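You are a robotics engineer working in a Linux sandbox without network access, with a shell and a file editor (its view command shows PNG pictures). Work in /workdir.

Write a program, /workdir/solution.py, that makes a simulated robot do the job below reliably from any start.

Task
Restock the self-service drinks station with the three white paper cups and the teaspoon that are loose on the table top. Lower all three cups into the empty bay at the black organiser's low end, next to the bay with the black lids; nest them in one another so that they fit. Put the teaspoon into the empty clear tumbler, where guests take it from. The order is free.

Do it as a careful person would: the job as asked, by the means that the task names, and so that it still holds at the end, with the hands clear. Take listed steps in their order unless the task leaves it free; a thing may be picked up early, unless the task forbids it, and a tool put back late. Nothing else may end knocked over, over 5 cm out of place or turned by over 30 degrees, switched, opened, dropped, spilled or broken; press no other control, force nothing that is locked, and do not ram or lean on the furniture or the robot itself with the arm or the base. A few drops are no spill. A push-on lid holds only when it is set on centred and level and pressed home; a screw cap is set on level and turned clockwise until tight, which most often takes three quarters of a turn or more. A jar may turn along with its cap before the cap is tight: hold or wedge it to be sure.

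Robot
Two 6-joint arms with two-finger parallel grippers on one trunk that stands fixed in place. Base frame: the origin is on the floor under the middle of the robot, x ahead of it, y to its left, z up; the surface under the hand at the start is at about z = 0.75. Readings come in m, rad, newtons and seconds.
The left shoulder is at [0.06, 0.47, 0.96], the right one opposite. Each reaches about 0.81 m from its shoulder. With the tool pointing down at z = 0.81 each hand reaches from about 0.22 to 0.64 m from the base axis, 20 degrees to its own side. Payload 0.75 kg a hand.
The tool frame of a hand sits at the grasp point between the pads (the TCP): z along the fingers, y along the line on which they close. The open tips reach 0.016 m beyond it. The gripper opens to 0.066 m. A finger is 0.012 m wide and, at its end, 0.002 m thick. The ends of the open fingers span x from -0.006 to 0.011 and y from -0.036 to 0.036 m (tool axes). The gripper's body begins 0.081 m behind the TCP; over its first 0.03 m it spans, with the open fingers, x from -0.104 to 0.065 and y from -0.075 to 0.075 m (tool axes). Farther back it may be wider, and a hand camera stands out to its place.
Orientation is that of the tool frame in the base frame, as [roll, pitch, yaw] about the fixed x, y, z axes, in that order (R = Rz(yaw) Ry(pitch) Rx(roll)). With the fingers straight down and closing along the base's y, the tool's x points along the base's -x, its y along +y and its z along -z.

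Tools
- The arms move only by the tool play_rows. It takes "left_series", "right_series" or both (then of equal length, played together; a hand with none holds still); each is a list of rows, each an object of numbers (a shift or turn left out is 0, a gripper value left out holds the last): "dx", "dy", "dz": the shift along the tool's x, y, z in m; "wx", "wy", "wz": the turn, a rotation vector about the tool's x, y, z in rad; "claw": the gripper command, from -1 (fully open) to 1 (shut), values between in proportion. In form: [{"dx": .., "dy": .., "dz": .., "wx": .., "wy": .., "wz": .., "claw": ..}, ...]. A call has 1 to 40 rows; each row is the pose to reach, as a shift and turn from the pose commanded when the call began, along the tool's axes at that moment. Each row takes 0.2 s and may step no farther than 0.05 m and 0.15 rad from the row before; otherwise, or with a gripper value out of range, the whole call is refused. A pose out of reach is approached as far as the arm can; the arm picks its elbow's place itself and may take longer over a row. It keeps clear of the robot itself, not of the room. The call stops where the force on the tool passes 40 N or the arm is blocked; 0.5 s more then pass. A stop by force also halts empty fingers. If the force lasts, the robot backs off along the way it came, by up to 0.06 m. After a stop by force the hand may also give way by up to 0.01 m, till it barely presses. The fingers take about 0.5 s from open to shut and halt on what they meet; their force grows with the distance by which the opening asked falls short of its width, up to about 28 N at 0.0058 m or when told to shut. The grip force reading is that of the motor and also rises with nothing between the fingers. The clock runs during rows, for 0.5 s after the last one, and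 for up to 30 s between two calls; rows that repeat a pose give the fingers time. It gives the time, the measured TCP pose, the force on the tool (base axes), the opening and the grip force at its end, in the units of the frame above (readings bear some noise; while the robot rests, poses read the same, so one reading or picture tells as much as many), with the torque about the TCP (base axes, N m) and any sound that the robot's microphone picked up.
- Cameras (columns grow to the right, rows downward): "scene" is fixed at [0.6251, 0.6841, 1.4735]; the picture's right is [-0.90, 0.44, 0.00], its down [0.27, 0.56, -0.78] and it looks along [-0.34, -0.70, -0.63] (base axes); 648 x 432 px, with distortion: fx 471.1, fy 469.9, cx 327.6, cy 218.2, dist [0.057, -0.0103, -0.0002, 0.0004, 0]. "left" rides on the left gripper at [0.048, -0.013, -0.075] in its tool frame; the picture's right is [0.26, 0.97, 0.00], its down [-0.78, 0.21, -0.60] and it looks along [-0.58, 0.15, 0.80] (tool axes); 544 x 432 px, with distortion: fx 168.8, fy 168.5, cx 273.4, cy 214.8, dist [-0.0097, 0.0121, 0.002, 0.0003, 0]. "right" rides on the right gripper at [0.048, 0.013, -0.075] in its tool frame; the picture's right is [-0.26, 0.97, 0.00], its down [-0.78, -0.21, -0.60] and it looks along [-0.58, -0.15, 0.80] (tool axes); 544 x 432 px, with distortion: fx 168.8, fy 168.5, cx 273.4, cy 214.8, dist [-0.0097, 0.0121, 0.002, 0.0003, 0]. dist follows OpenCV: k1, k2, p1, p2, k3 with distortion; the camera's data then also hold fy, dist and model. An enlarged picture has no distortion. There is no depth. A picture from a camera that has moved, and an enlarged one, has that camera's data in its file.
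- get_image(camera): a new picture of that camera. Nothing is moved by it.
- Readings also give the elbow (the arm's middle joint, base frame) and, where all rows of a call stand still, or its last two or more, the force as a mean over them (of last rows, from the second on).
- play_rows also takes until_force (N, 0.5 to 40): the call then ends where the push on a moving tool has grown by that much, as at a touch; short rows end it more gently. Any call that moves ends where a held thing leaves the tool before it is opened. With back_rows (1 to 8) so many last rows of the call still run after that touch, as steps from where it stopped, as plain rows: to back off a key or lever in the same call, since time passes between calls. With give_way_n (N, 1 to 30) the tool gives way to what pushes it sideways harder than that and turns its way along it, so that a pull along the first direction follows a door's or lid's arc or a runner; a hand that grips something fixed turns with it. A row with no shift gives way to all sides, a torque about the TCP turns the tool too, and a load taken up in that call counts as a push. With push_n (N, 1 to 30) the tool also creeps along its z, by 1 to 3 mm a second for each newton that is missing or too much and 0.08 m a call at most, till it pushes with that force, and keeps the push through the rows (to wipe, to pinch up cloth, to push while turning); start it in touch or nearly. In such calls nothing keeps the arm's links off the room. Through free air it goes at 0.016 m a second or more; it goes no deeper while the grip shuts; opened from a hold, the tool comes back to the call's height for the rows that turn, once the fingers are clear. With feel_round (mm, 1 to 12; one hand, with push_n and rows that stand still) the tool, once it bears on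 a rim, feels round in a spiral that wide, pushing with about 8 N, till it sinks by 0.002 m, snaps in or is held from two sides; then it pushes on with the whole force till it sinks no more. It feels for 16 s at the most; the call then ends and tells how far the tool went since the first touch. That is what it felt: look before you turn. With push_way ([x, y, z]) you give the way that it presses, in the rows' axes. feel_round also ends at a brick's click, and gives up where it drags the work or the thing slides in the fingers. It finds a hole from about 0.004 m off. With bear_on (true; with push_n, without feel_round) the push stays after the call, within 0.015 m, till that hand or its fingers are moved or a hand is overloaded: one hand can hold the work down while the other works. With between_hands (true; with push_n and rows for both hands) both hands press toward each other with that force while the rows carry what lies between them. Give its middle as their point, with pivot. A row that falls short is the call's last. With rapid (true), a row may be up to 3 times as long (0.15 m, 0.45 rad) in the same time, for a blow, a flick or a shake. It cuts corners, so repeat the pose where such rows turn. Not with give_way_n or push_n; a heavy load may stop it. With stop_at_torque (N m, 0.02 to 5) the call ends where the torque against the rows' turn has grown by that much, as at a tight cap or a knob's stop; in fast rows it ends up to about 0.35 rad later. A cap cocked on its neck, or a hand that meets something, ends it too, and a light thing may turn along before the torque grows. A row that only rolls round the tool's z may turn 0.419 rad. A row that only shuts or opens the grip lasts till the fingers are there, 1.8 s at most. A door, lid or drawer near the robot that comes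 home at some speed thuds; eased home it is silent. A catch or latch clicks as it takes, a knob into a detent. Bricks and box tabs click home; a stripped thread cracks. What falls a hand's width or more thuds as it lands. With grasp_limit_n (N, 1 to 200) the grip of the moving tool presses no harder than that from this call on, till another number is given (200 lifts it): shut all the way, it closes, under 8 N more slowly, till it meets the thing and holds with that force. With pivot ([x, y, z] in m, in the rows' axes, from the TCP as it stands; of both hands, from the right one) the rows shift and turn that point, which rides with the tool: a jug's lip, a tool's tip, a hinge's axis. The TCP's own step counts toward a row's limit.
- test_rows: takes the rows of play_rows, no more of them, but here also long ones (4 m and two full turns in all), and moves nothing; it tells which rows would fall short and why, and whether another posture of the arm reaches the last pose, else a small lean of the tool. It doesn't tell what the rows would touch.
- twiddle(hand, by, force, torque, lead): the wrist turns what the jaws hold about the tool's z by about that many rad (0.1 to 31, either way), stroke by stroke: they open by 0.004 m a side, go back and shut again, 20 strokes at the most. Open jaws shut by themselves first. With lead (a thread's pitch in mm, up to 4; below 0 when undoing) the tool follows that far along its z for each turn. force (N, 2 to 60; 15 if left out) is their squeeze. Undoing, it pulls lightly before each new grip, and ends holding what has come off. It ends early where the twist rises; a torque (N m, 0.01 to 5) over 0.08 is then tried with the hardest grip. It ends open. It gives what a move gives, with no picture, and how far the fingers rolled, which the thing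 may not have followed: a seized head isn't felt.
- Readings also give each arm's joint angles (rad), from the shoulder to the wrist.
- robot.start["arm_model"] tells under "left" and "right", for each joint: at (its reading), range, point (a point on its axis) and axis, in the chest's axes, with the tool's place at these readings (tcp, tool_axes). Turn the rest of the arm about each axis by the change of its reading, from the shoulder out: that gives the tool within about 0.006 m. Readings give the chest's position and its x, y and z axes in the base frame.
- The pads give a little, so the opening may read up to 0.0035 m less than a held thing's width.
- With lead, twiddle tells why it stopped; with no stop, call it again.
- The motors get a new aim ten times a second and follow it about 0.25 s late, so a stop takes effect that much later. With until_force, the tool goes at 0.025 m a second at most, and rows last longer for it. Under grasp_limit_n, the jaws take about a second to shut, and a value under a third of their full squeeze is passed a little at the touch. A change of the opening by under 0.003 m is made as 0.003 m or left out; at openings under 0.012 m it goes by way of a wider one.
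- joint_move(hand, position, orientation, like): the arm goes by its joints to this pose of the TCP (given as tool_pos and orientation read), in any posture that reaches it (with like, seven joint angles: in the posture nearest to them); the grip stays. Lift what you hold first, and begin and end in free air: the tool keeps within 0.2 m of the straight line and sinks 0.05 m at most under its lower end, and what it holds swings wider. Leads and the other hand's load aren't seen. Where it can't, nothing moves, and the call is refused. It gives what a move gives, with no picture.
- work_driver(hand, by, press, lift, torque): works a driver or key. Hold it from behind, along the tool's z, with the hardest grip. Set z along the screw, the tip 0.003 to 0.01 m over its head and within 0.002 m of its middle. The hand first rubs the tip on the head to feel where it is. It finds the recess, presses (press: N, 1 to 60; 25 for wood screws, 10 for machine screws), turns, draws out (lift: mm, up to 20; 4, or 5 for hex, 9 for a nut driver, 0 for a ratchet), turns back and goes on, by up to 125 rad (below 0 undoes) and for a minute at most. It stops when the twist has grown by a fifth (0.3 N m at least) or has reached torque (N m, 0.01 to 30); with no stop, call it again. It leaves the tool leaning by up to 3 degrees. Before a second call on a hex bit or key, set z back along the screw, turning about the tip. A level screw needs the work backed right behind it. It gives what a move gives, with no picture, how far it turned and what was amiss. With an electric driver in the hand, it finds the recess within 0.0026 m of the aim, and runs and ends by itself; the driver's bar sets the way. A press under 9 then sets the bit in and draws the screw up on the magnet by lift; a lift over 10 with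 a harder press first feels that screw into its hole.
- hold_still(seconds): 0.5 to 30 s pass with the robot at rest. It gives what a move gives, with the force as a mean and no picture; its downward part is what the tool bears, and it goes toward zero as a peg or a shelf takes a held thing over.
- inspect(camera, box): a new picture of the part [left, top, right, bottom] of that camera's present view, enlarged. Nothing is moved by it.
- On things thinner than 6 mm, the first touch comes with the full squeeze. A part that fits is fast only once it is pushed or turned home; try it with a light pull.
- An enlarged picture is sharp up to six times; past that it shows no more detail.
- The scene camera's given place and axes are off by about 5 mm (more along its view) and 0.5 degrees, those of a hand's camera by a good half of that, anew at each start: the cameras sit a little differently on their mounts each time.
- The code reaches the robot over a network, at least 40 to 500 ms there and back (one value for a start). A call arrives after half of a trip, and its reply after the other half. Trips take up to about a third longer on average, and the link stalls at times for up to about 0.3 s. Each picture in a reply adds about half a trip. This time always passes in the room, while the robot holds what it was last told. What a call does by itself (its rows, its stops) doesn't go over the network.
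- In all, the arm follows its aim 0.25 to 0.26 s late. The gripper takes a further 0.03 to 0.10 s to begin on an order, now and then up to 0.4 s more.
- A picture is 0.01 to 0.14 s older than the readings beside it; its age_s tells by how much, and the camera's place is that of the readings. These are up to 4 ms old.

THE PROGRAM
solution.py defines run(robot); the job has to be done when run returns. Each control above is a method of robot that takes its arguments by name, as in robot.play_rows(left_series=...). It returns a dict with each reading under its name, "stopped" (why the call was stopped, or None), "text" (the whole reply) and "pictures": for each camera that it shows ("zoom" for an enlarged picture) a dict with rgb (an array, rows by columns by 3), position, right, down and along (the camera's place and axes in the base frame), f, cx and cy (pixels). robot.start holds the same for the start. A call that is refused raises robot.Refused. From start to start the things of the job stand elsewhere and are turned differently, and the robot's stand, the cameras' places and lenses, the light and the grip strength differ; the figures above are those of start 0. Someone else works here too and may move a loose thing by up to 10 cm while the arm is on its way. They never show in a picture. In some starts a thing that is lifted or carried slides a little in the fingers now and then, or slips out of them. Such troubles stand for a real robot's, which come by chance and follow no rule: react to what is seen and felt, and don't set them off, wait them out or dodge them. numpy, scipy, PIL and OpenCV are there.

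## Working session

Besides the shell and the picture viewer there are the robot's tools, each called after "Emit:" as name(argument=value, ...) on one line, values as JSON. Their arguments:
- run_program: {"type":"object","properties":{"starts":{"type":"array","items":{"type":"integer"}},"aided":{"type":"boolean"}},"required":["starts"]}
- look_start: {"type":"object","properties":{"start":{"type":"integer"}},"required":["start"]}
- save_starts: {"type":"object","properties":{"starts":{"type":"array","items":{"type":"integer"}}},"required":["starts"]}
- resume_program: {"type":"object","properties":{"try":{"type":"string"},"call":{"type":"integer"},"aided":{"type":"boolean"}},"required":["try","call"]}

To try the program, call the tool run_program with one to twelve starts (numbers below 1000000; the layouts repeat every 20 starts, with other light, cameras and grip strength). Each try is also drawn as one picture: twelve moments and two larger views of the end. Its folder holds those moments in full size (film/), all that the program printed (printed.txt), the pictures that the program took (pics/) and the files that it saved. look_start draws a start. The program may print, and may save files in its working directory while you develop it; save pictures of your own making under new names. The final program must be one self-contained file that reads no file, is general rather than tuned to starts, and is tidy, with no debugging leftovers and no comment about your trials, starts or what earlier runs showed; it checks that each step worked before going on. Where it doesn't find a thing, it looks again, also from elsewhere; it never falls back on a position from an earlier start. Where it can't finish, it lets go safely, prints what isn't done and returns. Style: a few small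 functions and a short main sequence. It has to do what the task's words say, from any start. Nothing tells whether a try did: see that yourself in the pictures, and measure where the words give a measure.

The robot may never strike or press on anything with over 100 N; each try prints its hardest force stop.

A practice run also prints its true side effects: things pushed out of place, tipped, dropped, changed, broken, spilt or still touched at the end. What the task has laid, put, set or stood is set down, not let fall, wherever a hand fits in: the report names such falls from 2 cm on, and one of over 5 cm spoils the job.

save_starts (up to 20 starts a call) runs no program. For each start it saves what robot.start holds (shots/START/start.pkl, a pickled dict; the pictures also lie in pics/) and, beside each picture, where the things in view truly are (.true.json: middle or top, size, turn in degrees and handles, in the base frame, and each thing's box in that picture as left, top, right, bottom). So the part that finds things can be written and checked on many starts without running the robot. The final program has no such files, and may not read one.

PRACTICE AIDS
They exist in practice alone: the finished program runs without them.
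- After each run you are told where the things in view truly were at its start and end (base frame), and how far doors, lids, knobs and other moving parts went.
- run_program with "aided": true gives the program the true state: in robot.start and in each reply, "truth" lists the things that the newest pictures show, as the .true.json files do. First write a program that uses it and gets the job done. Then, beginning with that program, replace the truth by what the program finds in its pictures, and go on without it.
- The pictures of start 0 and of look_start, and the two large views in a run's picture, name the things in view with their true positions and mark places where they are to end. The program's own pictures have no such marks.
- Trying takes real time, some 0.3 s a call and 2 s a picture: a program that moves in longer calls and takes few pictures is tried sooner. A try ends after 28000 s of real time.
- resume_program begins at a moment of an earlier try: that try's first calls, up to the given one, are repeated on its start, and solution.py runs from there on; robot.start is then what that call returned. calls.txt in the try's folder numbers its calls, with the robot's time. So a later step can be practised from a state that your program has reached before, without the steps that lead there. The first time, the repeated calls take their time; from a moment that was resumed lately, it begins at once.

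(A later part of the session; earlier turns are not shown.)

Emit:
run_program(starts=[0,1,2,3,4,5,6,7,8,9,10,11], aided=true)

```text
start 0: the program ran to its end; ended at 1179 s after 383 calls; force stops 0; side effects: none; picture: runs/007_start0/film.png
truly, at the start (base frame, m): paper cup middle [0.451, 0.171, 0.815], turned 73.0 degrees; front left organiser bay top [0.596, 0.163, 0.753], turned -90.0 degrees; paper cup middle [0.422, 0.314, 0.815], turned 23.0 degrees; paper cup middle [0.249, 0.207, 0.815], turned -137.0 degrees; teaspoon middle [0.351, -0.042, 0.757], turned 176.0 degrees; tumbler middle [0.483, -0.198, 0.796], turned 140.0 degrees; cup lid middle [0.596, 0.037, 0.791], turned 120.0 degrees; cup lid middle [0.596, 0.037, 0.785], turned 30.0 degrees; cup lid middle [0.596, 0.037, 0.779], turned -60.0 degrees; cup lid middle [0.313, 0.481, 0.779], turned -115.0 degrees
truly, at the end (base frame, m): paper cup middle [0.6, 0.154, 0.818], turned 49.0 degrees; front left organiser bay top [0.596, 0.163, 0.753], turned -90.0 degrees; paper cup middle [0.6, 0.154, 0.834], turned -39.0 degrees; paper cup middle [0.6, 0.154, 0.85], turned 163.0 degrees; teaspoon middle [0.5, -0.201, 0.817], turned 150.0 degrees; tumbler middle [0.488, -0.196, 0.796], turned 137.0 degrees; sponge middle [0.285, -0.82, 0.766]; cup lid middle [0.313, 0.481, 0.779], turned -115.0 degrees; cup lid middle [0.313, 0.481, 0.773], turned 178.0 degrees; cup lid middle [0.313, 0.481, 0.767], turned 110.0 degrees; plastic bag middle [0.38, 0.497, 0.773]
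68]
the right arm stopped: stopped in row 8 (right hand): the held thing left the tool; the commanded pose is now the measured one
[26] call 315 t 975 cpu 28 cups [] stack [0.595 0.152 0.913] bay [0.589 0.163 0.753] tumbler [ 0.473 -0.198  0.841] spoon [ 0.359 -0.047  0.75 ]
  choose teaspoon right q [ 0.959  0.813  1.307 -0.153  0.935  1.027] lean 0.15 cpu 0
  [27] call 320 spoon d [6 1 0 0 0 4] at [ 0.365 -0.046  0.75 ] sup [0.69 0.65] w 0.02
  [28] call 323 spoon d [ -4   0   0   0   0 -20] at [ 0.361 -0.046  0.75 ] sup [0.73 0.66] w 0.02
  grip 0 call 329 w 0.0059 tool [ 0.382 -0.045  0.768] q [ 0.958  0.821  1.292 -0.154  0.933  1.044] F [8.8, 10.2, 0.2] 28.4
      truth 330 play_rows teaspoon [ 0.367 -0.049  0.763] tilt 11 yaw 176.0 [0.753, 0.773]
  [29] call 332 spoon d [  1   2   1 270 -16 -48] at [ 0.36  -0.046  0.756] sup [0.66 0.64] w 0.0059
      truth 333 play_rows teaspoon [ 0.458 -0.164  0.959] tilt 39 yaw 166.0 [0.91, 1.008]
      truth 334 play_rows teaspoon [ 0.496 -0.198  0.925] tilt 67 yaw 178.0 [0.857, 0.993]
  [30] call 336 tumbler_rim d [ 0 -3 -3  0  0  0] at [ 0.473 -0.202  0.839] sup [0.92 0.  ] w 0.0056
  [31] call 338 spoon d [ -1   2   0  72 -17 138] at [ 0.493 -0.197  0.922] sup [0.82 0.71] w 0.0056
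      truth 339 play_rows teaspoon [ 0.496 -0.204  0.919] tilt 65 yaw 179.0 [0.852, 0.985]
      truth 341 play_rows teaspoon [ 0.497 -0.202  0.854] tilt 66 yaw -178.0 [0.787, 0.921]
  [32] call 343 spoon d [ 0  0  1 14 13 -4] at [ 0.494 -0.202  0.851] sup [0.77 0.73] w 0.0056
      truth 345 play_rows teaspoon [ 0.498 -0.2    0.85 ] tilt 85 yaw 165.0 [0.78, 0.92]
      truth 346 play_rows teaspoon [ 0.499 -0.199  0.836] tilt 85 yaw 164.0 [0.765, 0.906]
      truth 347 play_rows teaspoon [ 0.5   -0.194  0.836] tilt 86 yaw 163.0 [0.766, 0.907]
      truth 347 play_rows tumbler [ 0.483 -0.195  0.797] tilt 2 yaw 138.0 [0.749, 0.845]
      truth 350 play_rows teaspoon [ 0.5   -0.187  0.822] tilt 60 yaw 168.0 [0.756, 0.887]
      truth 350 play_rows tumbler [ 0.486 -0.191  0.8  ] tilt 7 yaw 137.0 [0.747, 0.852]
  grip 0.022 call 350 w 0.02 tool [ 0.488 -0.191  0.857] q [ 0.947  0.76   1.711 -1.615  1.253  2.217] F [-6.4, 6.6, 31.5] 0.0
      truth 351 play_rows teaspoon [ 0.5   -0.201  0.817] tilt 54 yaw 150.0 [0.757, 0.878]
      truth 351 play_rows tumbler [ 0.488 -0.196  0.796] tilt 0 yaw 137.0 [0.75, 0.842]
[33] call 383 t 1178 cpu 17 cups [] stack [0.595 0.152 0.913] bay [0.589 0.163 0.753] tumbler [ 0.478 -0.197  0.841] spoon None

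start 1: the program ran to its end; ended at 1093 s after 359 calls; force stops 4, the hardest at 40 N; side effects: stock lid broken; stock lid broken; stock lid broken; cup is still touched; picture: runs/007_start1/film.png
truly, at the start (base frame, m): paper cup middle [0.442, 0.18, 0.815], turned 70.0 degrees; front left organiser bay top [0.596, 0.213, 0.753], turned -90.0 degrees; paper cup middle [0.346, 0.365, 0.815], turned 86.0 degrees; paper cup middle [0.288, 0.235, 0.815], turned 160.0 degrees; teaspoon middle [0.267, -0.05, 0.757], turned 47.0 degrees; tumbler middle [0.593, -0.122, 0.796], turned -69.0 degrees; cup lid middle [0.515, -0.625, 0.758], turned 10.0 degrees; cup lid middle [0.44, 0.559, 0.785], turned -48.0 degrees; cup lid middle [0.44, 0.559, 0.779], turned -115.0 degrees; cup lid middle [0.313, 0.531, 0.779], turned -115.0 degrees; plastic bag middle [0.38, 0.547, 0.773]; cup lid middle [0.44, 0.559, 0.773], turned 177.0 degrees; cup lid middle [0.313, 0.531, 0.773], turned 178.0 degrees; cup lid middle [0.44, 0.559, 0.767], turned 110.0 degrees; cup lid middle [0.313, 0.531, 0.767], turned 110.0 degrees; wooden tray middle [0.378, 0.536, 0.758], turned -89.0 degrees
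truly, at the end (base frame, m): paper cup middle [0.604, 0.11, 0.97], turned 111.0 degrees; front left organiser bay top [0.596, 0.213, 0.753], turned -90.0 degrees; paper cup middle [0.346, 0.365, 0.815], turned 86.0 degrees; paper cup middle [0.292, 0.146, 0.815], turned 166.0 degrees; teaspoon middle [0.267, -0.05, 0.757], turned 47.0 degrees; tumbler middle [0.593, -0.122, 0.796], turned -69.0 degrees; cup lid middle [0.601, 0.084, 0.785], turned 121.0 degrees; cup lid middle [0.601, 0.084, 0.783], turned 31.0 degrees; cup lid middle [0.601, 0.084, 0.779], turned -59.0 degrees; cup lid middle [0.601, 0.084, 0.773], turned -149.0 degrees; cup lid middle [0.601, 0.084, 0.767], turned 121.0 degrees; cup lid middle [0.601, 0.084, 0.761], turned 31.0 degrees; cup organiser middle [0.685, 0.158, 0.818], turned -90.0 degrees; sponge middle [0.285, -0.77, 0.766]
.595 0.088 0.753] tumbler [ 0.593 -0.121  0.84 ] spoon [ 0.267 -0.05   0.75 ]
  choose cup left q [ 0.437  0.584  1.361  0.265  0.797 -0.805] lean 0.45 cpu 2
  [28] call 331 cup d [-1  0 -3  4  7  0] at [0.601 0.212 0.882] sup [0.89 0.76] w 0.0274
  [29] call 334 cup d [0 0 0 0 0 0] at [0.601 0.212 0.882] sup [0.87 0.76] w 0.0274
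  grip 0 call 341 w 0.002 tool [0.565 0.193 0.883] q [ 0.433  0.593  1.353  0.264  0.805 -0.806] F [5.9, -3.3, -0.1] 33.3
      truth 342 play_rows paper cup [0.597 0.213 0.824] tilt 3 yaw 119.0 [0.757, 0.892]
  [30] call 344 cup d [ -1  -1  -1 -27  31   1] at [0.6   0.214 0.888] sup [0.84 0.61] w 0.0018
  [31] call 347 organiser d [ 1  0  0  0  0 -1] at [0.541 0.158 0.75 ] sup [0.46 0.17] w 0.0018
  [32] call 349 cup d [  0   1   2 -10   2   0] at [0.596 0.089 1.   ] sup [0.88 0.7 ] w 0.0018
      truth 350 play_rows paper cup [0.596 0.088 0.932] tilt 0 yaw 104.0 [0.866, 0.997]
      truth 351 play_rows paper cup [0.596 0.084 0.856] tilt 0 yaw 104.0 [0.791, 0.921]
  [33] call 353 cup d [ 1 -1  0 19 20  0] at [0.597 0.084 0.922] sup [0.82 0.62] w 0.0018
   STOP 358 stopped in row 6 (left hand): the force on the tool passed its limit at 40 N (the readings are from after the stop); the commanded pose is now the measured one | t: 1088.2 left_tool_pos: [0.5563, 0.0759, 0.9194] left_orientation: [2.953, 0.476, 1.724] left_ft_force: [-19.2, 13.4, -4.3] left_torque: [-0.25, -0.27, 0.09] left_width: 0.0017 left_grasp_force: 32.7 left_joint angles: [0.609, 0.744, 0.0, 0.983, 0.241, 0.956, -0.855] left_elbow: [0.2629, 0.329, 1.1
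the left arm stopped: stopped in row 6 (left hand): the force on the tool passed its limit at 40 N (the readings are from after the stop); the commanded pose is now the measured one
   STOP 359 stopped in row 17 (left hand): the force on the tool passed its limit at 40 N (the readings are from after the stop); the commanded pose is now the measured one | t: 1092.6 left_tool_pos: [0.563, 0.0952, 1.0326] left_orientation: [2.979, 0.447, 1.845] left_ft_force: [-26.4, 18.0, -11.9] left_torque: [-0.12, -0.34, 0.12] left_width: 0.0017 left_grasp_force: 32.9 left_joint angles: [0.592, 0.764, 0.0, 0.552, 0.155, 1.379, -0.663] left_elbow: [0.2681, 0.3299, 1.
      truth 359 play_rows paper cup [0.604 0.11  0.971] tilt 2 yaw 111.0 [0.904, 1.038]
the left arm stopped: stopped in row 17 (left hand): the force on the tool passed its limit at 40 N (the readings are from after the stop); the commanded pose is now the measured one

start 2: the program ran to its end; ended at 771 s after 264 calls; force stops 0; side effects: none; picture: runs/007_start2/film.png
truly, at the start (base frame, m): paper cup middle [0.394, 0.235, 0.815], turned -88.0 degrees; front left organiser bay top [0.596, 0.213, 0.753], turned -90.0 degrees; paper cup middle [0.417, 0.373, 0.815], turned -113.0 degrees; paper cup middle [0.254, 0.25, 0.815], turned -18.0 degrees; teaspoon middle [0.24, -0.011, 0.757], turned -48.0 degrees; tumbler middle [0.504, -0.198, 0.796], turned 148.0 degrees; cup lid middle [0.44, 0.559, 0.785], turned -48.0 degrees; cup lid middle [0.44, 0.559, 0.779], turned -115.0 degrees; cup lid middle [0.44, 0.559, 0.773], turned 177.0 degrees; plastic bag middle [0.38, 0.547, 0.773]; cup lid middle [0.313, 0.531, 0.779], turned -115.0 degrees; cup lid middle [0.44, 0.559, 0.767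], turned 110.0 degrees; cup lid middle [0.313, 0.531, 0.773], turned 178.0 degrees; wooden tray middle [0.378, 0.536, 0.758], turned -90.0 degrees; cup lid middle [0.313, 0.531, 0.767], turned 110.0 degrees; cup lid middle [0.596, 0.087, 0.791], turned 120.0 degrees
truly, at the end (base frame, m): paper cup middle [0.595, 0.213, 0.818], turned -121.0 degrees; paper cup middle [0.595, 0.213, 0.834], turned 171.0 degrees; paper cup middle [0.595, 0.213, 0.85], turned -50.0 degrees; teaspoon middle [0.24, -0.011, 0.757], turned -48.0 degrees; tumbler middle [0.504, -0.198, 0.796], turned 148.0 degrees; sponge middle [0.285, -0.77, 0.766]; cup lid middle [0.313, 0.531, 0.779], turned -115.0 degrees; cup lid middle [0.313, 0.531, 0.773], turned 178.0 degrees; cup lid middle [0.313, 0.531, 0.767], turned 110.0 degrees; plastic bag middle [0.38, 0.547, 0.773]; cup lid middle [0.44, 0.559, 0.785], turned -48.0 degrees; cup lid middle [0.44, 0.559, 0.779], turned -115.0 degrees; wooden tray middle [0.378, 0.536, 0.758], turned -90.0 degrees; cup lid middle [0.44, 0.559, 0.773], turned 177.0 degrees; cup lid middle [0.44, 0.559, 0.767], turned 110.0 degrees
    truth 162 play_rows paper cup [0.596 0.211 0.818] tilt 0 yaw -120.0 [0.753, 0.883]
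      truth 162 play_rows paper cup [0.596 0.211 0.84 ] tilt 0 yaw 171.0 [0.774, 0.905]
  grip 0.022 call 164 w 0.0218 tool [0.558 0.178 0.902] q [ 0.55   0.559  1.344 -0.064  0.785 -0.29 ] F [11.4, -8.3, -0.7] 0.1
[15] call 196 t 578 cpu 27 cups [array([0.248, 0.246, 0.879, 1.   ])] stack [0.589 0.207 0.897] bay [0.59  0.208 0.753] tumbler [ 0.495 -0.205  0.84 ] spoon [ 0.231 -0.016  0.75 ]
  choose cup left q [ 1.274 -0.028  2.336 -0.667  0.712  1.403] lean 0.45 cpu 2
  [16] call 201 cup d [0 0 0 1 4 0] at [0.248 0.246 0.879] sup [0.99 0.8 ] w 0.0279
  [17] call 204 cup d [0 0 0 0 0 0] at [0.248 0.246 0.879] sup [0.98 0.7 ] w 0.0279
      truth 212 play_rows paper cup [0.255 0.247 0.815] tilt 1 yaw -20.0 [0.75, 0.881]
  grip 0 call 212 w 0.0017 tool [0.237 0.203 0.882] q [ 1.27  -0.03   2.333 -0.664  0.71   1.399] F [-0.6, 2.0, -2.1] 28.1
      truth 213 play_rows paper cup [0.254 0.246 0.829] tilt 2 yaw -20.0 [0.763, 0.896]
  [18] call 215 cup d [  1  -1  -1 -16  11   0] at [0.249 0.243 0.894] sup [0.94 0.6 ] w 0.0017
      truth 216 play_rows paper cup [0.367 0.193 1.   ] tilt 5 yaw -32.0 [0.93, 1.07]
      truth 217 play_rows paper cup [0.594 0.215 0.978] tilt 0 yaw -50.0 [0.913, 1.044]
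  [19] call 219 cup_rim d [ 0  0  1 -1 31  0] at [0.588 0.207 0.899] sup [0.64 0.56] w 0.0017
  [20] call 221 cup d [ 1  0 -1 -6  8  0] at [0.589 0.208 1.042] sup [0.9  0.71] w 0.0017
      truth 223 play_rows paper cup [0.595 0.211 0.982] tilt 0 yaw -50.0 [0.917, 1.048]
      truth 224 play_rows paper cup [0.596 0.212 0.885] tilt 0 yaw -50.0 [0.82, 0.951]
  [21] call 226 cup d [ 0 -1 -1 -2 14  0] at [0.59  0.206 0.949] sup [0.83 0.54] w 0.0017
      truth 227 play_rows paper cup [0.595 0.213 0.878] tilt 0 yaw -49.0 [0.813, 0.944]
      truth 228 play_rows paper cup [0.594 0.213 0.874] tilt 1 yaw -50.0 [0.808, 0.939]
      truth 229 play_rows paper cup [0.592 0.214 0.877] tilt 1 yaw -50.0 [0.812, 0.943]
      truth 230 play_rows paper cup [0.596 0.212 0.882] tilt 1 yaw -50.0 [0.816, 0.949]
      truth 231 play_rows paper cup [0.594 0.212 0.854] tilt 1 yaw -50.0 [0.788, 0.92]
  grip 0.022 call 232 w 0.0218 tool [0.555 0.178 0.917] q [ 0.55   0.501  1.411 -0.053  0.71  -0.289] F [-6.9, 3.6, 1.1] 0.0
[22] call 264 t 770 cpu 23 cups [] stack [0.589 0.206 0.913] bay [0.589 0.208 0.753] tumbler [ 0.495 -0.205  0.84 ] spoon [ 0.231 -0.016  0.75 ]
no hand can bring the teaspoon to its place

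start 3: the program ran to its end; ended at 1042 s after 326 calls; force stops 0; side effects: none; picture: runs/007_start3/film.png
truly, at the start (base frame, m): paper cup middle [0.393, 0.129, 0.815], turned -76.0 degrees; front left organiser bay top [0.596, 0.163, 0.753], turned -90.0 degrees; paper cup middle [0.412, 0.283, 0.815], turned -168.0 degrees; paper cup middle [0.256, 0.26, 0.815], turned 50.0 degrees; teaspoon middle [0.285, -0.119, 0.757], turned -125.0 degrees; tumbler middle [0.596, -0.137, 0.796], turned 47.0 degrees; cup lid middle [0.44, 0.509, 0.785], turned -48.0 degrees; cup lid middle [0.44, 0.509, 0.779], turned -115.0 degrees; cup lid middle [0.44, 0.509, 0.773], turned 177.0 degrees; plastic bag middle [0.38, 0.497, 0.773]; cup lid middle [0.313, 0.481, 0.779], turned -115.0 degrees; cup lid middle [0.44, 0.509, 0.767], turned 110.0 degrees; cup lid middle [0.313, 0.481, 0.773], turned 178.0 degrees; wooden tray middle [0.378, 0.486, 0.758], turned -89.0 degrees; cup lid middle [0.313, 0.481, 0.767], turned 110.0 degrees; cup lid middle [0.596, 0.037, 0.791], turned 120.0 degrees
truly, at the end (base frame, m): paper cup middle [0.598, 0.16, 0.818], turned -106.0 degrees; front left organiser bay top [0.596, 0.163, 0.753], turned -90.0 degrees; paper cup middle [0.598, 0.16, 0.836], turned 129.0 degrees; paper cup middle [0.598, 0.16, 0.852], turned -11.0 degrees; teaspoon middle [0.609, -0.136, 0.817], turned -179.0 degrees; tumbler middle [0.596, -0.137, 0.796], turned 48.0 degrees; sponge middle [0.285, -0.82, 0.766]; cup lid middle [0.313, 0.481, 0.779], turned -115.0 degrees; cup lid middle [0.313, 0.481, 0.773], turned 178.0 degrees; cup lid middle [0.313, 0.481, 0.767], turned 110.0 degrees; plastic bag middle [0.38, 0.497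, 0.773]; cup lid middle [0.44, 0.509, 0.785], turned -48.0 degrees
 -11.0 [0.815, 0.945]
      truth 225 play_rows paper cup [0.596 0.159 0.854] tilt 0 yaw -11.0 [0.789, 0.919]
      truth 226 play_rows paper cup [0.593 0.157 0.82 ] tilt 4 yaw -106.0 [0.75, 0.889]
      truth 226 play_rows paper cup [0.592 0.157 0.837] tilt 4 yaw 129.0 [0.769, 0.906]
      truth 226 play_rows paper cup [0.591 0.156 0.854] tilt 4 yaw -11.0 [0.785, 0.923]
  grip 0.022 call 226 w 0.0216 tool [0.558 0.137 0.92 ] q [ 0.593  0.575  1.273  0.04   0.771 -0.561] F [-1.7, 1.9, 4.0] 0.0
      truth 227 play_rows paper cup [0.598 0.16  0.852] tilt 0 yaw -11.0 [0.787, 0.917]
[22] call 259 t 834 cpu 23 cups [] stack [0.598 0.159 0.917] bay [0.597 0.163 0.753] tumbler [ 0.595 -0.138  0.842] spoon [ 0.285 -0.119  0.75 ]
  choose teaspoon right q [ 1.007  0.794  1.381 -0.002  1.244  0.002] lean 0.3 cpu 1
  [23] call 264 spoon d [0 0 0 0 0 4] at [ 0.284 -0.118  0.75 ] sup [0.74 0.69] w 0.0198
  [24] call 267 spoon d [-1 -1  0  0  0  4] at [ 0.283 -0.119  0.75 ] sup [0.84 0.22] w 0.0198
  grip 0 call 274 w 0.0062 tool [ 0.298 -0.096  0.767] q [ 1.013  0.791  1.387 -0.003  1.239 -0.004] F [7.7, 10.8, -0.6] 33.4
      truth 275 play_rows teaspoon [ 0.283 -0.123  0.767] tilt 1 yaw -124.0 [0.758, 0.775]
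  [25] call 277 spoon d [ 0 -1 -2 29  1  4] at [ 0.282 -0.123  0.758] sup [0.69 0.29] w 0.0062
      truth 278 play_rows teaspoon [ 0.506 -0.12   0.959] tilt 45 yaw -158.0 [0.904, 1.014]
      truth 279 play_rows teaspoon [ 0.606 -0.138  0.921] tilt 64 yaw 179.0 [0.855, 0.987]
  [26] call 281 tumbler_rim d [1 1 0 0 0 0] at [ 0.595 -0.137  0.842] sup [0.94 0.4 ] w 0.0062
  [27] call 283 spoon d [ -2  -1   0   9  16 -63] at [ 0.613 -0.14   0.917] sup [0.74 0.7 ] w 0.0062
      truth 284 play_rows teaspoon [ 0.611 -0.136  0.921] tilt 66 yaw -175.0 [0.854, 0.988]
      truth 285 play_rows teaspoon [ 0.61  -0.136  0.853] tilt 65 yaw -177.0 [0.787, 0.919]
  [28] call 287 spoon d [ 0  2  0 23 16 94] at [ 0.616 -0.135  0.85 ] sup [0.7 0.7] w 0.0062
      truth 290 play_rows teaspoon [ 0.61  -0.138  0.829] tilt 67 yaw -179.0 [0.761, 0.896]
      truth 291 play_rows teaspoon [ 0.61  -0.137  0.826] tilt 67 yaw -179.0 [0.758, 0.893]
      truth 292 play_rows teaspoon [ 0.609 -0.136  0.817] tilt 54 yaw -179.0 [0.756, 0.878]
  grip 0.022 call 292 w 0.0222 tool [ 0.611 -0.137  0.855] q [ 0.721  0.819  1.227 -1.034  0.665  1.402] F [0.5, 1.4, 3.6] 0.1
[29] call 326 t 1040 cpu 15 cups [] stack [0.598 0.159 0.917] bay [0.596 0.163 0.753] tumbler [ 0.595 -0.138  0.842] spoon None

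start 4: the program ran to its end; ended at 946 s after 308 calls; force stops 0; side effects: none; picture: runs/007_start4/film.png
truly, at the start (base frame, m): paper cup middle [0.471, 0.154, 0.815], turned -90.0 degrees; front left organiser bay top [0.596, 0.163, 0.753], turned -90.0 degrees; paper cup middle [0.42, 0.28, 0.815], turned -102.0 degrees; paper cup middle [0.247, 0.198, 0.815], turned 7.0 degrees; teaspoon middle [0.439, 0.039, 0.757], turned 41.0 degrees; tumbler middle [0.548, -0.242, 0.796], turned -5.0 degrees; cup lid middle [0.596, 0.037, 0.791], turned 120.0 degrees; cup lid middle [0.596, 0.037, 0.785], turned 30.0 degrees; cup lid middle [0.596, 0.037, 0.779], turned -60.0 degrees
truly, at the end (base frame, m): paper cup middle [0.593, 0.163, 0.818], turned -102.0 degrees; paper cup middle [0.593, 0.163, 0.836], turned -161.0 degrees; paper cup middle [0.593, 0.163, 0.853], turned -40.0 degrees; teaspoon middle [0.556, -0.232, 0.817], turned -123.0 degrees; tumbler middle [0.548, -0.242, 0.796], turned -5.0 degrees; sponge middle [0.285, -0.82, 0.766]; cup lid middle [0.313, 0.481, 0.779], turned -115.0 degrees; cup lid middle [0.313, 0.481, 0.773], turned 178.0 degrees; cup lid middle [0.313, 0.481, 0.767], turned 110.0 degrees; plastic bag middle [0.38, 0.497, 0.773]
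t [0.592 0.161 1.044] sup [0.83 0.74] w 0.0018
      truth 209 play_rows paper cup [0.593 0.164 0.884] tilt 1 yaw -40.0 [0.819, 0.95]
  [21] call 211 cup d [ 1 -1  0 -2  2  0] at [0.593 0.16  0.947] sup [0.55 0.55] w 0.0018
      truth 212 play_rows paper cup [0.592 0.164 0.878] tilt 0 yaw -39.0 [0.813, 0.944]
      truth 216 play_rows paper cup [0.592 0.164 0.858] tilt 0 yaw -39.0 [0.793, 0.924]
      truth 217 play_rows paper cup [0.591 0.164 0.818] tilt 0 yaw -102.0 [0.753, 0.883]
      truth 217 play_rows paper cup [0.591 0.164 0.854] tilt 0 yaw -39.0 [0.788, 0.919]
  grip 0.022 call 220 w 0.0218 tool [0.556 0.141 0.922] q [ 0.505  0.568  1.257  0.245  0.863 -0.582] F [-1.5, 0.7, -6.2] 0.1
[22] call 250 t 766 cpu 23 cups [] stack [0.592 0.16  0.916] bay [0.594 0.161 0.753] tumbler [ 0.548 -0.244  0.841] spoon [0.439 0.036 0.75 ]
  choose teaspoon right q [ 0.971  0.879  1.25  -0.201  0.615 -2.799] lean 0.45 cpu 0
  [23] call 255 spoon d [0 0 0 0 0 0] at [0.439 0.036 0.75 ] sup [0.94 0.83] w 0.0202
  [24] call 258 spoon d [0 0 0 0 0 0] at [0.439 0.036 0.75 ] sup [0.91 0.87] w 0.0202
  grip 0 call 261 w 0.0062 tool [0.416 0.017 0.766] q [ 0.973  0.879  1.249 -0.204  0.617 -2.794] F [-4.9, -8.3, 4.0] 32.7
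      truth 262 play_rows teaspoon [0.435 0.037 0.757] tilt 6 yaw 41.0 [0.748, 0.766]
  [25] call 264 spoon d [-1  1  0 63 41 -5] at [0.434 0.034 0.749] sup [0.73 0.71] w 0.0062
      truth 265 play_rows teaspoon [ 0.52  -0.105  0.967] tilt 44 yaw -24.0 [0.923, 1.01]
      truth 266 play_rows teaspoon [ 0.556 -0.231  0.924] tilt 66 yaw -118.0 [0.857, 0.991]
  [26] call 268 tumbler_rim d [0 0 0 0 0 0] at [ 0.548 -0.244  0.841] sup [0.99 0.39] w 0.0062
  [27] call 270 spoon d [-1  0 -2 15 18 71] at [ 0.559 -0.226  0.92 ] sup [0.81 0.71] w 0.0062
      truth 272 play_rows teaspoon [ 0.554 -0.228  0.858] tilt 66 yaw -121.0 [0.791, 0.925]
  [28] call 274 spoon d [  0   0   1 -14 -13 -31] at [ 0.557 -0.224  0.854] sup [0.77 0.7 ] w 0.0062
      truth 275 play_rows teaspoon [ 0.554 -0.229  0.854] tilt 66 yaw -119.0 [0.787, 0.921]
      truth 277 play_rows teaspoon [ 0.555 -0.23   0.828] tilt 66 yaw -121.0 [0.761, 0.895]
      truth 278 play_rows teaspoon [ 0.556 -0.232  0.817] tilt 54 yaw -123.0 [0.757, 0.878]
  grip 0.022 call 278 w 0.0223 tool [ 0.558 -0.229  0.857] q [ 0.283  0.579  1.59   0.9    0.68  -1.494] F [3.8, -0.5, 4.4] 0.1
[29] call 308 t 946 cpu 16 cups [] stack [0.592 0.16  0.916] bay [0.594 0.161 0.753] tumbler [ 0.548 -0.244  0.841] spoon None

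start 5: the program ran to its end; ended at 994 s after 290 calls; force stops 0; side effects: none; picture: runs/007_start5/film.png
truly, at the start (base frame, m): paper cup middle [0.422, 0.145, 0.815], turned 128.0 degrees; front left organiser bay top [0.596, 0.163, 0.753], turned -90.0 degrees; paper cup middle [0.415, 0.29, 0.815], turned -118.0 degrees; paper cup middle [0.266, 0.21, 0.815], turned -47.0 degrees; teaspoon middle [0.357, -0.043, 0.757], turned 114.0 degrees; tumbler middle [0.584, -0.105, 0.796], turned 154.0 degrees; cup lid middle [0.313, 0.481, 0.779], turned -115.0 degrees; cup lid middle [0.313, 0.481, 0.773], turned 178.0 degrees; cup lid middle [0.313, 0.481, 0.767], turned 110.0 degrees; plastic bag middle [0.38, 0.497, 0.773]; wooden tray middle [0.378, 0.486, 0.758], turned -90.0 degrees; cup lid middle [0.44, 0.509, 0.785], turned -48.0 degrees; cup lid middle [0.44, 0.509, 0.779], turned -115.0 degrees; cup lid middle [0.44, 0.509, 0.773], turned 177.0 degrees; cup lid middle [0.44, 0.509, 0.767], turned 110.0 degrees; cup lid middle [0.596, 0.037, 0.791], turned 120.0 degrees
truly, at the end (base frame, m): paper cup middle [0.422, 0.145, 0.815], turned 128.0 degrees; front left organiser bay top [0.596, 0.163, 0.753], turned -90.0 degrees; paper cup middle [0.415, 0.29, 0.815], turned -118.0 degrees; paper cup middle [0.266, 0.21, 0.815], turned -47.0 degrees; teaspoon middle [0.597, -0.106, 0.817], turned 180.0 degrees; tumbler middle [0.584, -0.105, 0.796], turned 154.0 degrees; sponge middle [0.285, -0.82, 0.766]; cup lid middle [0.313, 0.481, 0.779], turned -115.0 degrees
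 d [-1  2  1  0  0  0] at [ 0.589 -0.102  0.841] sup [0.79 0.53] w 0.0
  [16] call 191 spoon d [  -5    0    1   39  110 -104] at [ 0.603 -0.096  0.914] sup [0.44 0.1 ] w 0.0
not there
[17] call 223 t 778 cpu 32 cups [array([0.425, 0.283, 0.873, 1.   ]), array([0.277, 0.205, 0.875, 1.   ])] stack None bay None tumbler [ 0.59  -0.104  0.839] spoon [ 0.439 -0.05   0.75 ]
  choose teaspoon right q [0.669 0.806 1.332 0.454 0.894 1.759] lean 0.3 cpu 0
  [18] call 227 spoon d [ 1 -2  0  0  0 12] at [ 0.441 -0.052  0.75 ] sup [0.57 0.57] w 0.02
  [19] call 230 spoon d [ 0  3  0  0  0 72] at [ 0.44  -0.049  0.75 ] sup [0.66 0.27] w 0.02
  grip 0 call 236 w 0.0058 tool [ 0.449 -0.074  0.765] q [0.664 0.833 1.286 0.459 0.938 1.676] F [11.7, 8.5, 0.3] 32.9
      truth 237 play_rows teaspoon [ 0.431 -0.052  0.767] tilt 18 yaw 106.0 [0.756, 0.779]
  [20] call 239 spoon d [   1   -3   -1  -69 -130   11] at [ 0.441 -0.053  0.757] sup [0.47 0.43] w 0.0058
      truth 240 play_rows teaspoon [ 0.58  -0.099  0.95 ] tilt 60 yaw 174.0 [0.885, 1.015]
      truth 241 play_rows teaspoon [ 0.591 -0.104  0.918] tilt 61 yaw -174.0 [0.852, 0.984]
  [21] call 243 tumbler_rim d [-1  2  2  0  0  0] at [ 0.589 -0.103  0.841] sup [0.86 0.47] w 0.0058
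  [22] call 245 spoon d [ -5   4   3 175 125 198] at [ 0.603 -0.097  0.917] sup [0.58 0.58] w 0.0058
      truth 246 play_rows teaspoon [ 0.596 -0.108  0.916] tilt 64 yaw -164.0 [0.849, 0.982]
      truth 247 play_rows teaspoon [ 0.596 -0.105  0.917] tilt 65 yaw -164.0 [0.851, 0.984]
      truth 248 play_rows teaspoon [ 0.598 -0.106  0.854] tilt 65 yaw -164.0 [0.787, 0.92]
  [23] call 250 spoon d [-3  1  0 22 23 -1] at [ 0.608 -0.095  0.854] sup [0.55 0.52] w 0.0058
      truth 251 play_rows teaspoon [ 0.6   -0.109  0.845] tilt 66 yaw -161.0 [0.778, 0.912]
      truth 253 play_rows teaspoon [ 0.6   -0.108  0.825] tilt 66 yaw -161.0 [0.758, 0.892]
      truth 254 play_rows teaspoon [ 0.597 -0.106  0.822] tilt 83 yaw -180.0 [0.755, 0.89]
      truth 256 play_rows teaspoon [ 0.598 -0.105  0.825] tilt 84 yaw 179.0 [0.757, 0.892]
      truth 257 play_rows teaspoon [ 0.597 -0.106  0.817] tilt 54 yaw 180.0 [0.756, 0.878]
  grip 0.022 call 257 w 0.0217 tool [ 0.61  -0.097  0.849] q [ 0.77   0.942  1.009 -0.913  0.917  1.233] F [4.0, 3.6, -7.8] 0.1
[24] call 290 t 991 cpu 15 cups [array([0.431, 0.141, 0.88 , 1.   ]), array([0.277, 0.205, 0.875, 1.   ]), array([0.425, 0.282, 0.874, 1.   ])] stack None bay None tumbler [ 0.59  -0.105  0.839] spoon None

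start 6: the program ran to its end; ended at 1362 s after 414 calls; force stops 0; side effects: none; picture: runs/007_start6/film.png
truly, at the start (base frame, m): paper cup middle [0.447, 0.216, 0.815], turned 161.0 degrees; front left organiser bay top [0.596, 0.213, 0.753], turned -90.0 degrees; paper cup middle [0.4, 0.34, 0.815], turned -90.0 degrees; paper cup middle [0.255, 0.25, 0.815], turned -12.0 degrees; teaspoon middle [0.409, 0.068, 0.757], turned -107.0 degrees; tumbler middle [0.471, -0.128, 0.796], turned -84.0 degrees; cup lid middle [0.313, 0.531, 0.779], turned -115.0 degrees; cup lid middle [0.313, 0.531, 0.773], turned 178.0 degrees; cup lid middle [0.313, 0.531, 0.767], turned 110.0 degrees; plastic bag middle [0.38, 0.547, 0.773]; cup lid middle [0.44, 0.559, 0.785], turned -48.0 degrees; cup lid middle [0.44, 0.559, 0.779], turned -115.0 degrees; cup lid middle [0.44, 0.559, 0.773], turned 177.0 degrees; wooden tray middle [0.378, 0.536, 0.758], turned -90.0 degrees; cup lid middle [0.44, 0.559, 0.767], turned 110.0 degrees; cup lid middle [0.596, 0.087, 0.791], turned 120.0 degrees
truly, at the end (base frame, m): paper cup middle [0.607, 0.205, 0.818], turned 119.0 degrees; front left organiser bay top [0.596, 0.213, 0.753], turned -90.0 degrees; paper cup middle [0.607, 0.205, 0.834], turned -151.0 degrees; paper cup middle [0.607, 0.205, 0.85], turned -58.0 degrees; teaspoon middle [0.479, -0.138, 0.817], turned 134.0 degrees; tumbler middle [0.471, -0.128, 0.796], turned -84.0 degrees; sponge middle [0.285, -0.77, 0.766]; cup lid middle [0.313, 0.531, 0.779], turned -115.0 degrees; cup lid middle [0.313, 0.531, 0.773], turned 178.0 degrees; cup lid middle [0.313, 0.531, 0.767], turned 110.0 degrees; plastic bag middle [0.38, 0.547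, 0.773]; cup lid middle [0.44, 0.559, 0.785], turned -48.0 degrees; cup lid middle [0.44, 0.559, 0.779], turned -115.0 degrees; wooden tray middle [0.378, 0.536, 0.758], turned -90.0 degrees; cup lid middle [0.44, 0.559, 0.773], turned 177.0 degrees
he measured one | t: 1045.0 left_tool_pos: [0.4161, 0.0936, 0.8333] left_orientation: [3.133, -0.167, -1.81] left_ft_force: [4.5, -3.4, 1.8] left_torque: [0.18, 0.35, -0.06] left_width: 0.0 left_grasp_force: 26.1 left_joint angles: [0.756, 0.663, 0.0, 1.354, 0.173, 1.054, 2.005] left_elbow: [0.2289, 0.3109, 1.16] rig
      truth 317 play_rows teaspoon [0.41  0.081 0.757] tilt 5 yaw -107.0 [0.749, 0.765]
the left arm stopped: stopped in row 6 (left hand): the held thing left the tool; the commanded pose is now the measured one
[28] call 349 t 1153 cpu 26 cups [] stack [0.606 0.202 0.914] bay [0.594 0.211 0.753] tumbler [ 0.468 -0.13   0.841] spoon [0.409 0.08  0.75 ]
  choose teaspoon left q [0.736 0.762 1.412 0.191 0.906 1.946] lean 0.15 cpu 1
  [29] call 353 spoon d [-1  1  0  0  0  4] at [0.408 0.081 0.75 ] sup [0.95 0.86] w 0.0198
  [30] call 356 spoon d [0 0 0 0 0 1] at [0.408 0.081 0.75 ] sup [0.75 0.13] w 0.0198
  grip 0 call 363 w 0.006 tool [0.417 0.105 0.768] q [0.736 0.757 1.421 0.185 0.895 1.939] F [2.2, -0.7, -1.0] 32.5
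      truth 364 play_rows teaspoon [0.412 0.082 0.772] tilt 5 yaw -108.0 [0.763, 0.781]
  [31] call 366 spoon d [  0   0  -1  12 -10   8] at [0.41  0.081 0.763] sup [0.82 0.14] w 0.006
      truth 367 play_rows teaspoon [ 0.455 -0.018  0.954] tilt 43 yaw -163.0 [0.907, 1.002]
      truth 368 play_rows teaspoon [ 0.479 -0.139  0.921] tilt 66 yaw 134.0 [0.854, 0.987]
  [32] call 370 tumbler_rim d [0 1 1 0 0 0] at [ 0.468 -0.128  0.842] sup [0.88 0.17] w 0.006
  [33] call 372 spoon d [  0  -1   4 -14 -16 -17] at [ 0.482 -0.146  0.919] sup [0.7  0.64] w 0.006
      truth 373 play_rows teaspoon [ 0.482 -0.137  0.922] tilt 66 yaw 135.0 [0.855, 0.989]
      truth 374 play_rows teaspoon [ 0.48  -0.138  0.859] tilt 66 yaw 135.0 [0.792, 0.925]
  [34] call 376 spoon d [1 0 0 7 1 9] at [ 0.483 -0.144  0.856] sup [0.66 0.64] w 0.006
      truth 377 play_rows teaspoon [ 0.48  -0.138  0.852] tilt 66 yaw 135.0 [0.785, 0.919]
      truth 378 play_rows teaspoon [ 0.481 -0.137  0.849] tilt 66 yaw 136.0 [0.782, 0.916]
      truth 380 play_rows teaspoon [ 0.481 -0.138  0.828] tilt 66 yaw 136.0 [0.761, 0.895]
      truth 381 play_rows teaspoon [ 0.479 -0.138  0.817] tilt 54 yaw 134.0 [0.757, 0.878]
  grip 0.022 call 381 w 0.0219 tool [ 0.478 -0.14   0.853] q [ 1.014  1.06   0.809 -0.553  0.372  0.728] F [0.1, -1.2, 5.1] 0.1
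[35] call 414 t 1360 cpu 16 cups [] stack [0.606 0.203 0.914] bay [0.594 0.211 0.753] tumbler [ 0.468 -0.13   0.841] spoon None

start 7: the program ran to its end; ended at 974 s after 297 calls; force stops 2, the hardest at 40 N; side effects: teaspoon is still touched; teaspoon does not stay where it was left; picture: runs/007_start7/film.png
truly, at the start (base frame, m): paper cup middle [0.46, 0.2, 0.815], turned -99.0 degrees; front left organiser bay top [0.596, 0.213, 0.753], turned -90.0 degrees; paper cup middle [0.418, 0.333, 0.815], turned -63.0 degrees; paper cup middle [0.289, 0.234, 0.815], turned -166.0 degrees; teaspoon middle [0.299, 0.142, 0.757], turned -171.0 degrees; tumbler middle [0.565, -0.047, 0.796], turned 40.0 degrees; cup lid middle [0.515, -0.625, 0.758], turned 10.0 degrees; cup lid middle [0.515, -0.75, 0.758], turned -60.0 degrees; sponge middle [0.285, -0.77, 0.766]; cup lid middle [0.313, 0.531, 0.779], turned -115.0 degrees; cup lid middle [0.313, 0.531, 0.773], turned 178.0 degrees
truly, at the end (base frame, m): paper cup middle [0.596, 0.213, 0.818], turned -123.0 degrees; front left organiser bay top [0.596, 0.213, 0.753], turned -90.0 degrees; paper cup middle [0.596, 0.213, 0.834], turned -123.0 degrees; paper cup middle [0.596, 0.213, 0.85], turned 164.0 degrees; teaspoon middle [0.573, -0.055, 0.94], turned 134.0 degrees; tumbler middle [0.565, -0.047, 0.796], turned 40.0 degrees; cup lid middle [0.596, 0.087, 0.791], turned 120.0 degrees; cup lid middle [0.596, 0.087, 0.785], turned 30.0 degrees; cup organiser middle [0.685, 0.158, 0.818], turned -90.0 degrees; sponge middle [0.285, -0.77, 0.766]
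d [0 1 0 0 0 0] at [0.301 0.14  0.75 ] sup [0.91 0.66] w 0.0196
  [24] call 278 spoon d [-1  0  0  0  0  5] at [0.3   0.139 0.75 ] sup [0.78 0.4 ] w 0.0196
  grip 0 call 284 w 0.006 tool [0.326 0.144 0.767] q [0.766 0.64  1.687 0.322 0.986 0.733] F [4.5, -2.5, 7.7] 33.1
      truth 285 play_rows teaspoon [0.3   0.143 0.771] tilt 1 yaw -172.0 [0.763, 0.779]
  [25] call 287 spoon d [ 1  0  0 49 -3 -4] at [0.301 0.141 0.763] sup [0.78 0.44] w 0.006
      truth 288 play_rows teaspoon [0.48  0.016 0.962] tilt 47 yaw 160.0 [0.906, 1.018]
      truth 289 play_rows teaspoon [ 0.575 -0.057  0.921] tilt 65 yaw 135.0 [0.855, 0.988]
  [26] call 291 tumbler_rim d [0 0 0 0 0 0] at [ 0.565 -0.049  0.841] sup [0.81 0.35] w 0.006
  [27] call 293 spoon d [ -1   0   0 -17  27 -50] at [ 0.58  -0.064  0.918] sup [0.77 0.65] w 0.006
      truth 294 play_rows teaspoon [ 0.575 -0.057  0.913] tilt 65 yaw 134.0 [0.847, 0.979]
      truth 295 play_rows teaspoon [ 0.577 -0.059  0.927] tilt 66 yaw 135.0 [0.86, 0.994]
   STOP 296 stopped in row 2 (left hand): the force on the tool passed its limit at 40 N (the readings are from after the stop); the commanded pose is now the measured one | t: 971.7 left_tool_pos: [0.5759, -0.0593, 0.9585] left_orientation: [-3.133, 0.879, 2.361] left_ft_force: [-5.1, 3.9, -1.0] left_torque: [-0.08, -0.22, -0.02] left_width: 0.006 left_grasp_force: 32.5 left_joint angles: [0.799, 1.012, 0.0, 0.501, -0.009, 0.75, 0.017] left_elbow: [0.2589, 0.265, 1.069
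      truth 296 play_rows teaspoon [ 0.577 -0.058  0.924] tilt 66 yaw 133.0 [0.857, 0.991]
the left arm stopped: stopped in row 2 (left hand): the force on the tool passed its limit at 40 N (the readings are from after the stop); the commanded pose is now the measured one
   STOP 297 stopped in row 3 (left hand): the force on the tool passed its limit at 40 N (the readings are from after the stop); the commanded pose is now the measured one | t: 973.5 left_tool_pos: [0.5721, -0.0554, 0.9741] left_orientation: [-3.119, 0.878, 2.377] left_ft_force: [-25.2, 25.1, -5.2] left_torque: [-0.14, -0.35, -0.01] left_width: 0.006 left_grasp_force: 32.9 left_joint angles: [0.799, 0.967, 0.0, 0.536, -0.007, 0.763, 0.026] left_elbow: [0.256, 0.269, 1.0
      truth 297 play_rows teaspoon [ 0.573 -0.055  0.94 ] tilt 66 yaw 134.0 [0.873, 1.006]
the left arm stopped: stopped in row 3 (left hand): the force on the tool passed its limit at 40 N (the readings are from after the stop); the commanded pose is now the measured one

start 8: the program ran to its end; ended at 1237 s after 392 calls; force stops 0; side effects: none; picture: runs/007_start8/film.png
truly, at the start (base frame, m): paper cup middle [0.471, 0.207, 0.815], turned 179.0 degrees; front left organiser bay top [0.596, 0.213, 0.753], turned -90.0 degrees; paper cup middle [0.424, 0.346, 0.815], turned 132.0 degrees; paper cup middle [0.247, 0.268, 0.815], turned -111.0 degrees; teaspoon middle [0.25, 0.024, 0.757], turned 38.0 degrees; tumbler middle [0.588, -0.065, 0.796], turned -64.0 degrees; cup lid middle [0.313, 0.531, 0.779], turned -115.0 degrees; cup lid middle [0.44, 0.559, 0.785], turned -48.0 degrees; cup lid middle [0.313, 0.531, 0.773], turned 178.0 degrees; plastic bag middle [0.38, 0.547, 0.773]; cup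 lid middle [0.44, 0.559, 0.779], turned -115.0 degrees; cup lid middle [0.515, -0.625, 0.758], turned 10.0 degrees; cup lid middle [0.313, 0.531, 0.767], turned 110.0 degrees; cup lid middle [0.44, 0.559, 0.773], turned 177.0 degrees; wooden tray middle [0.378, 0.536, 0.758], turned -89.0 degrees; cup lid middle [0.44, 0.559, 0.767], turned 110.0 degrees
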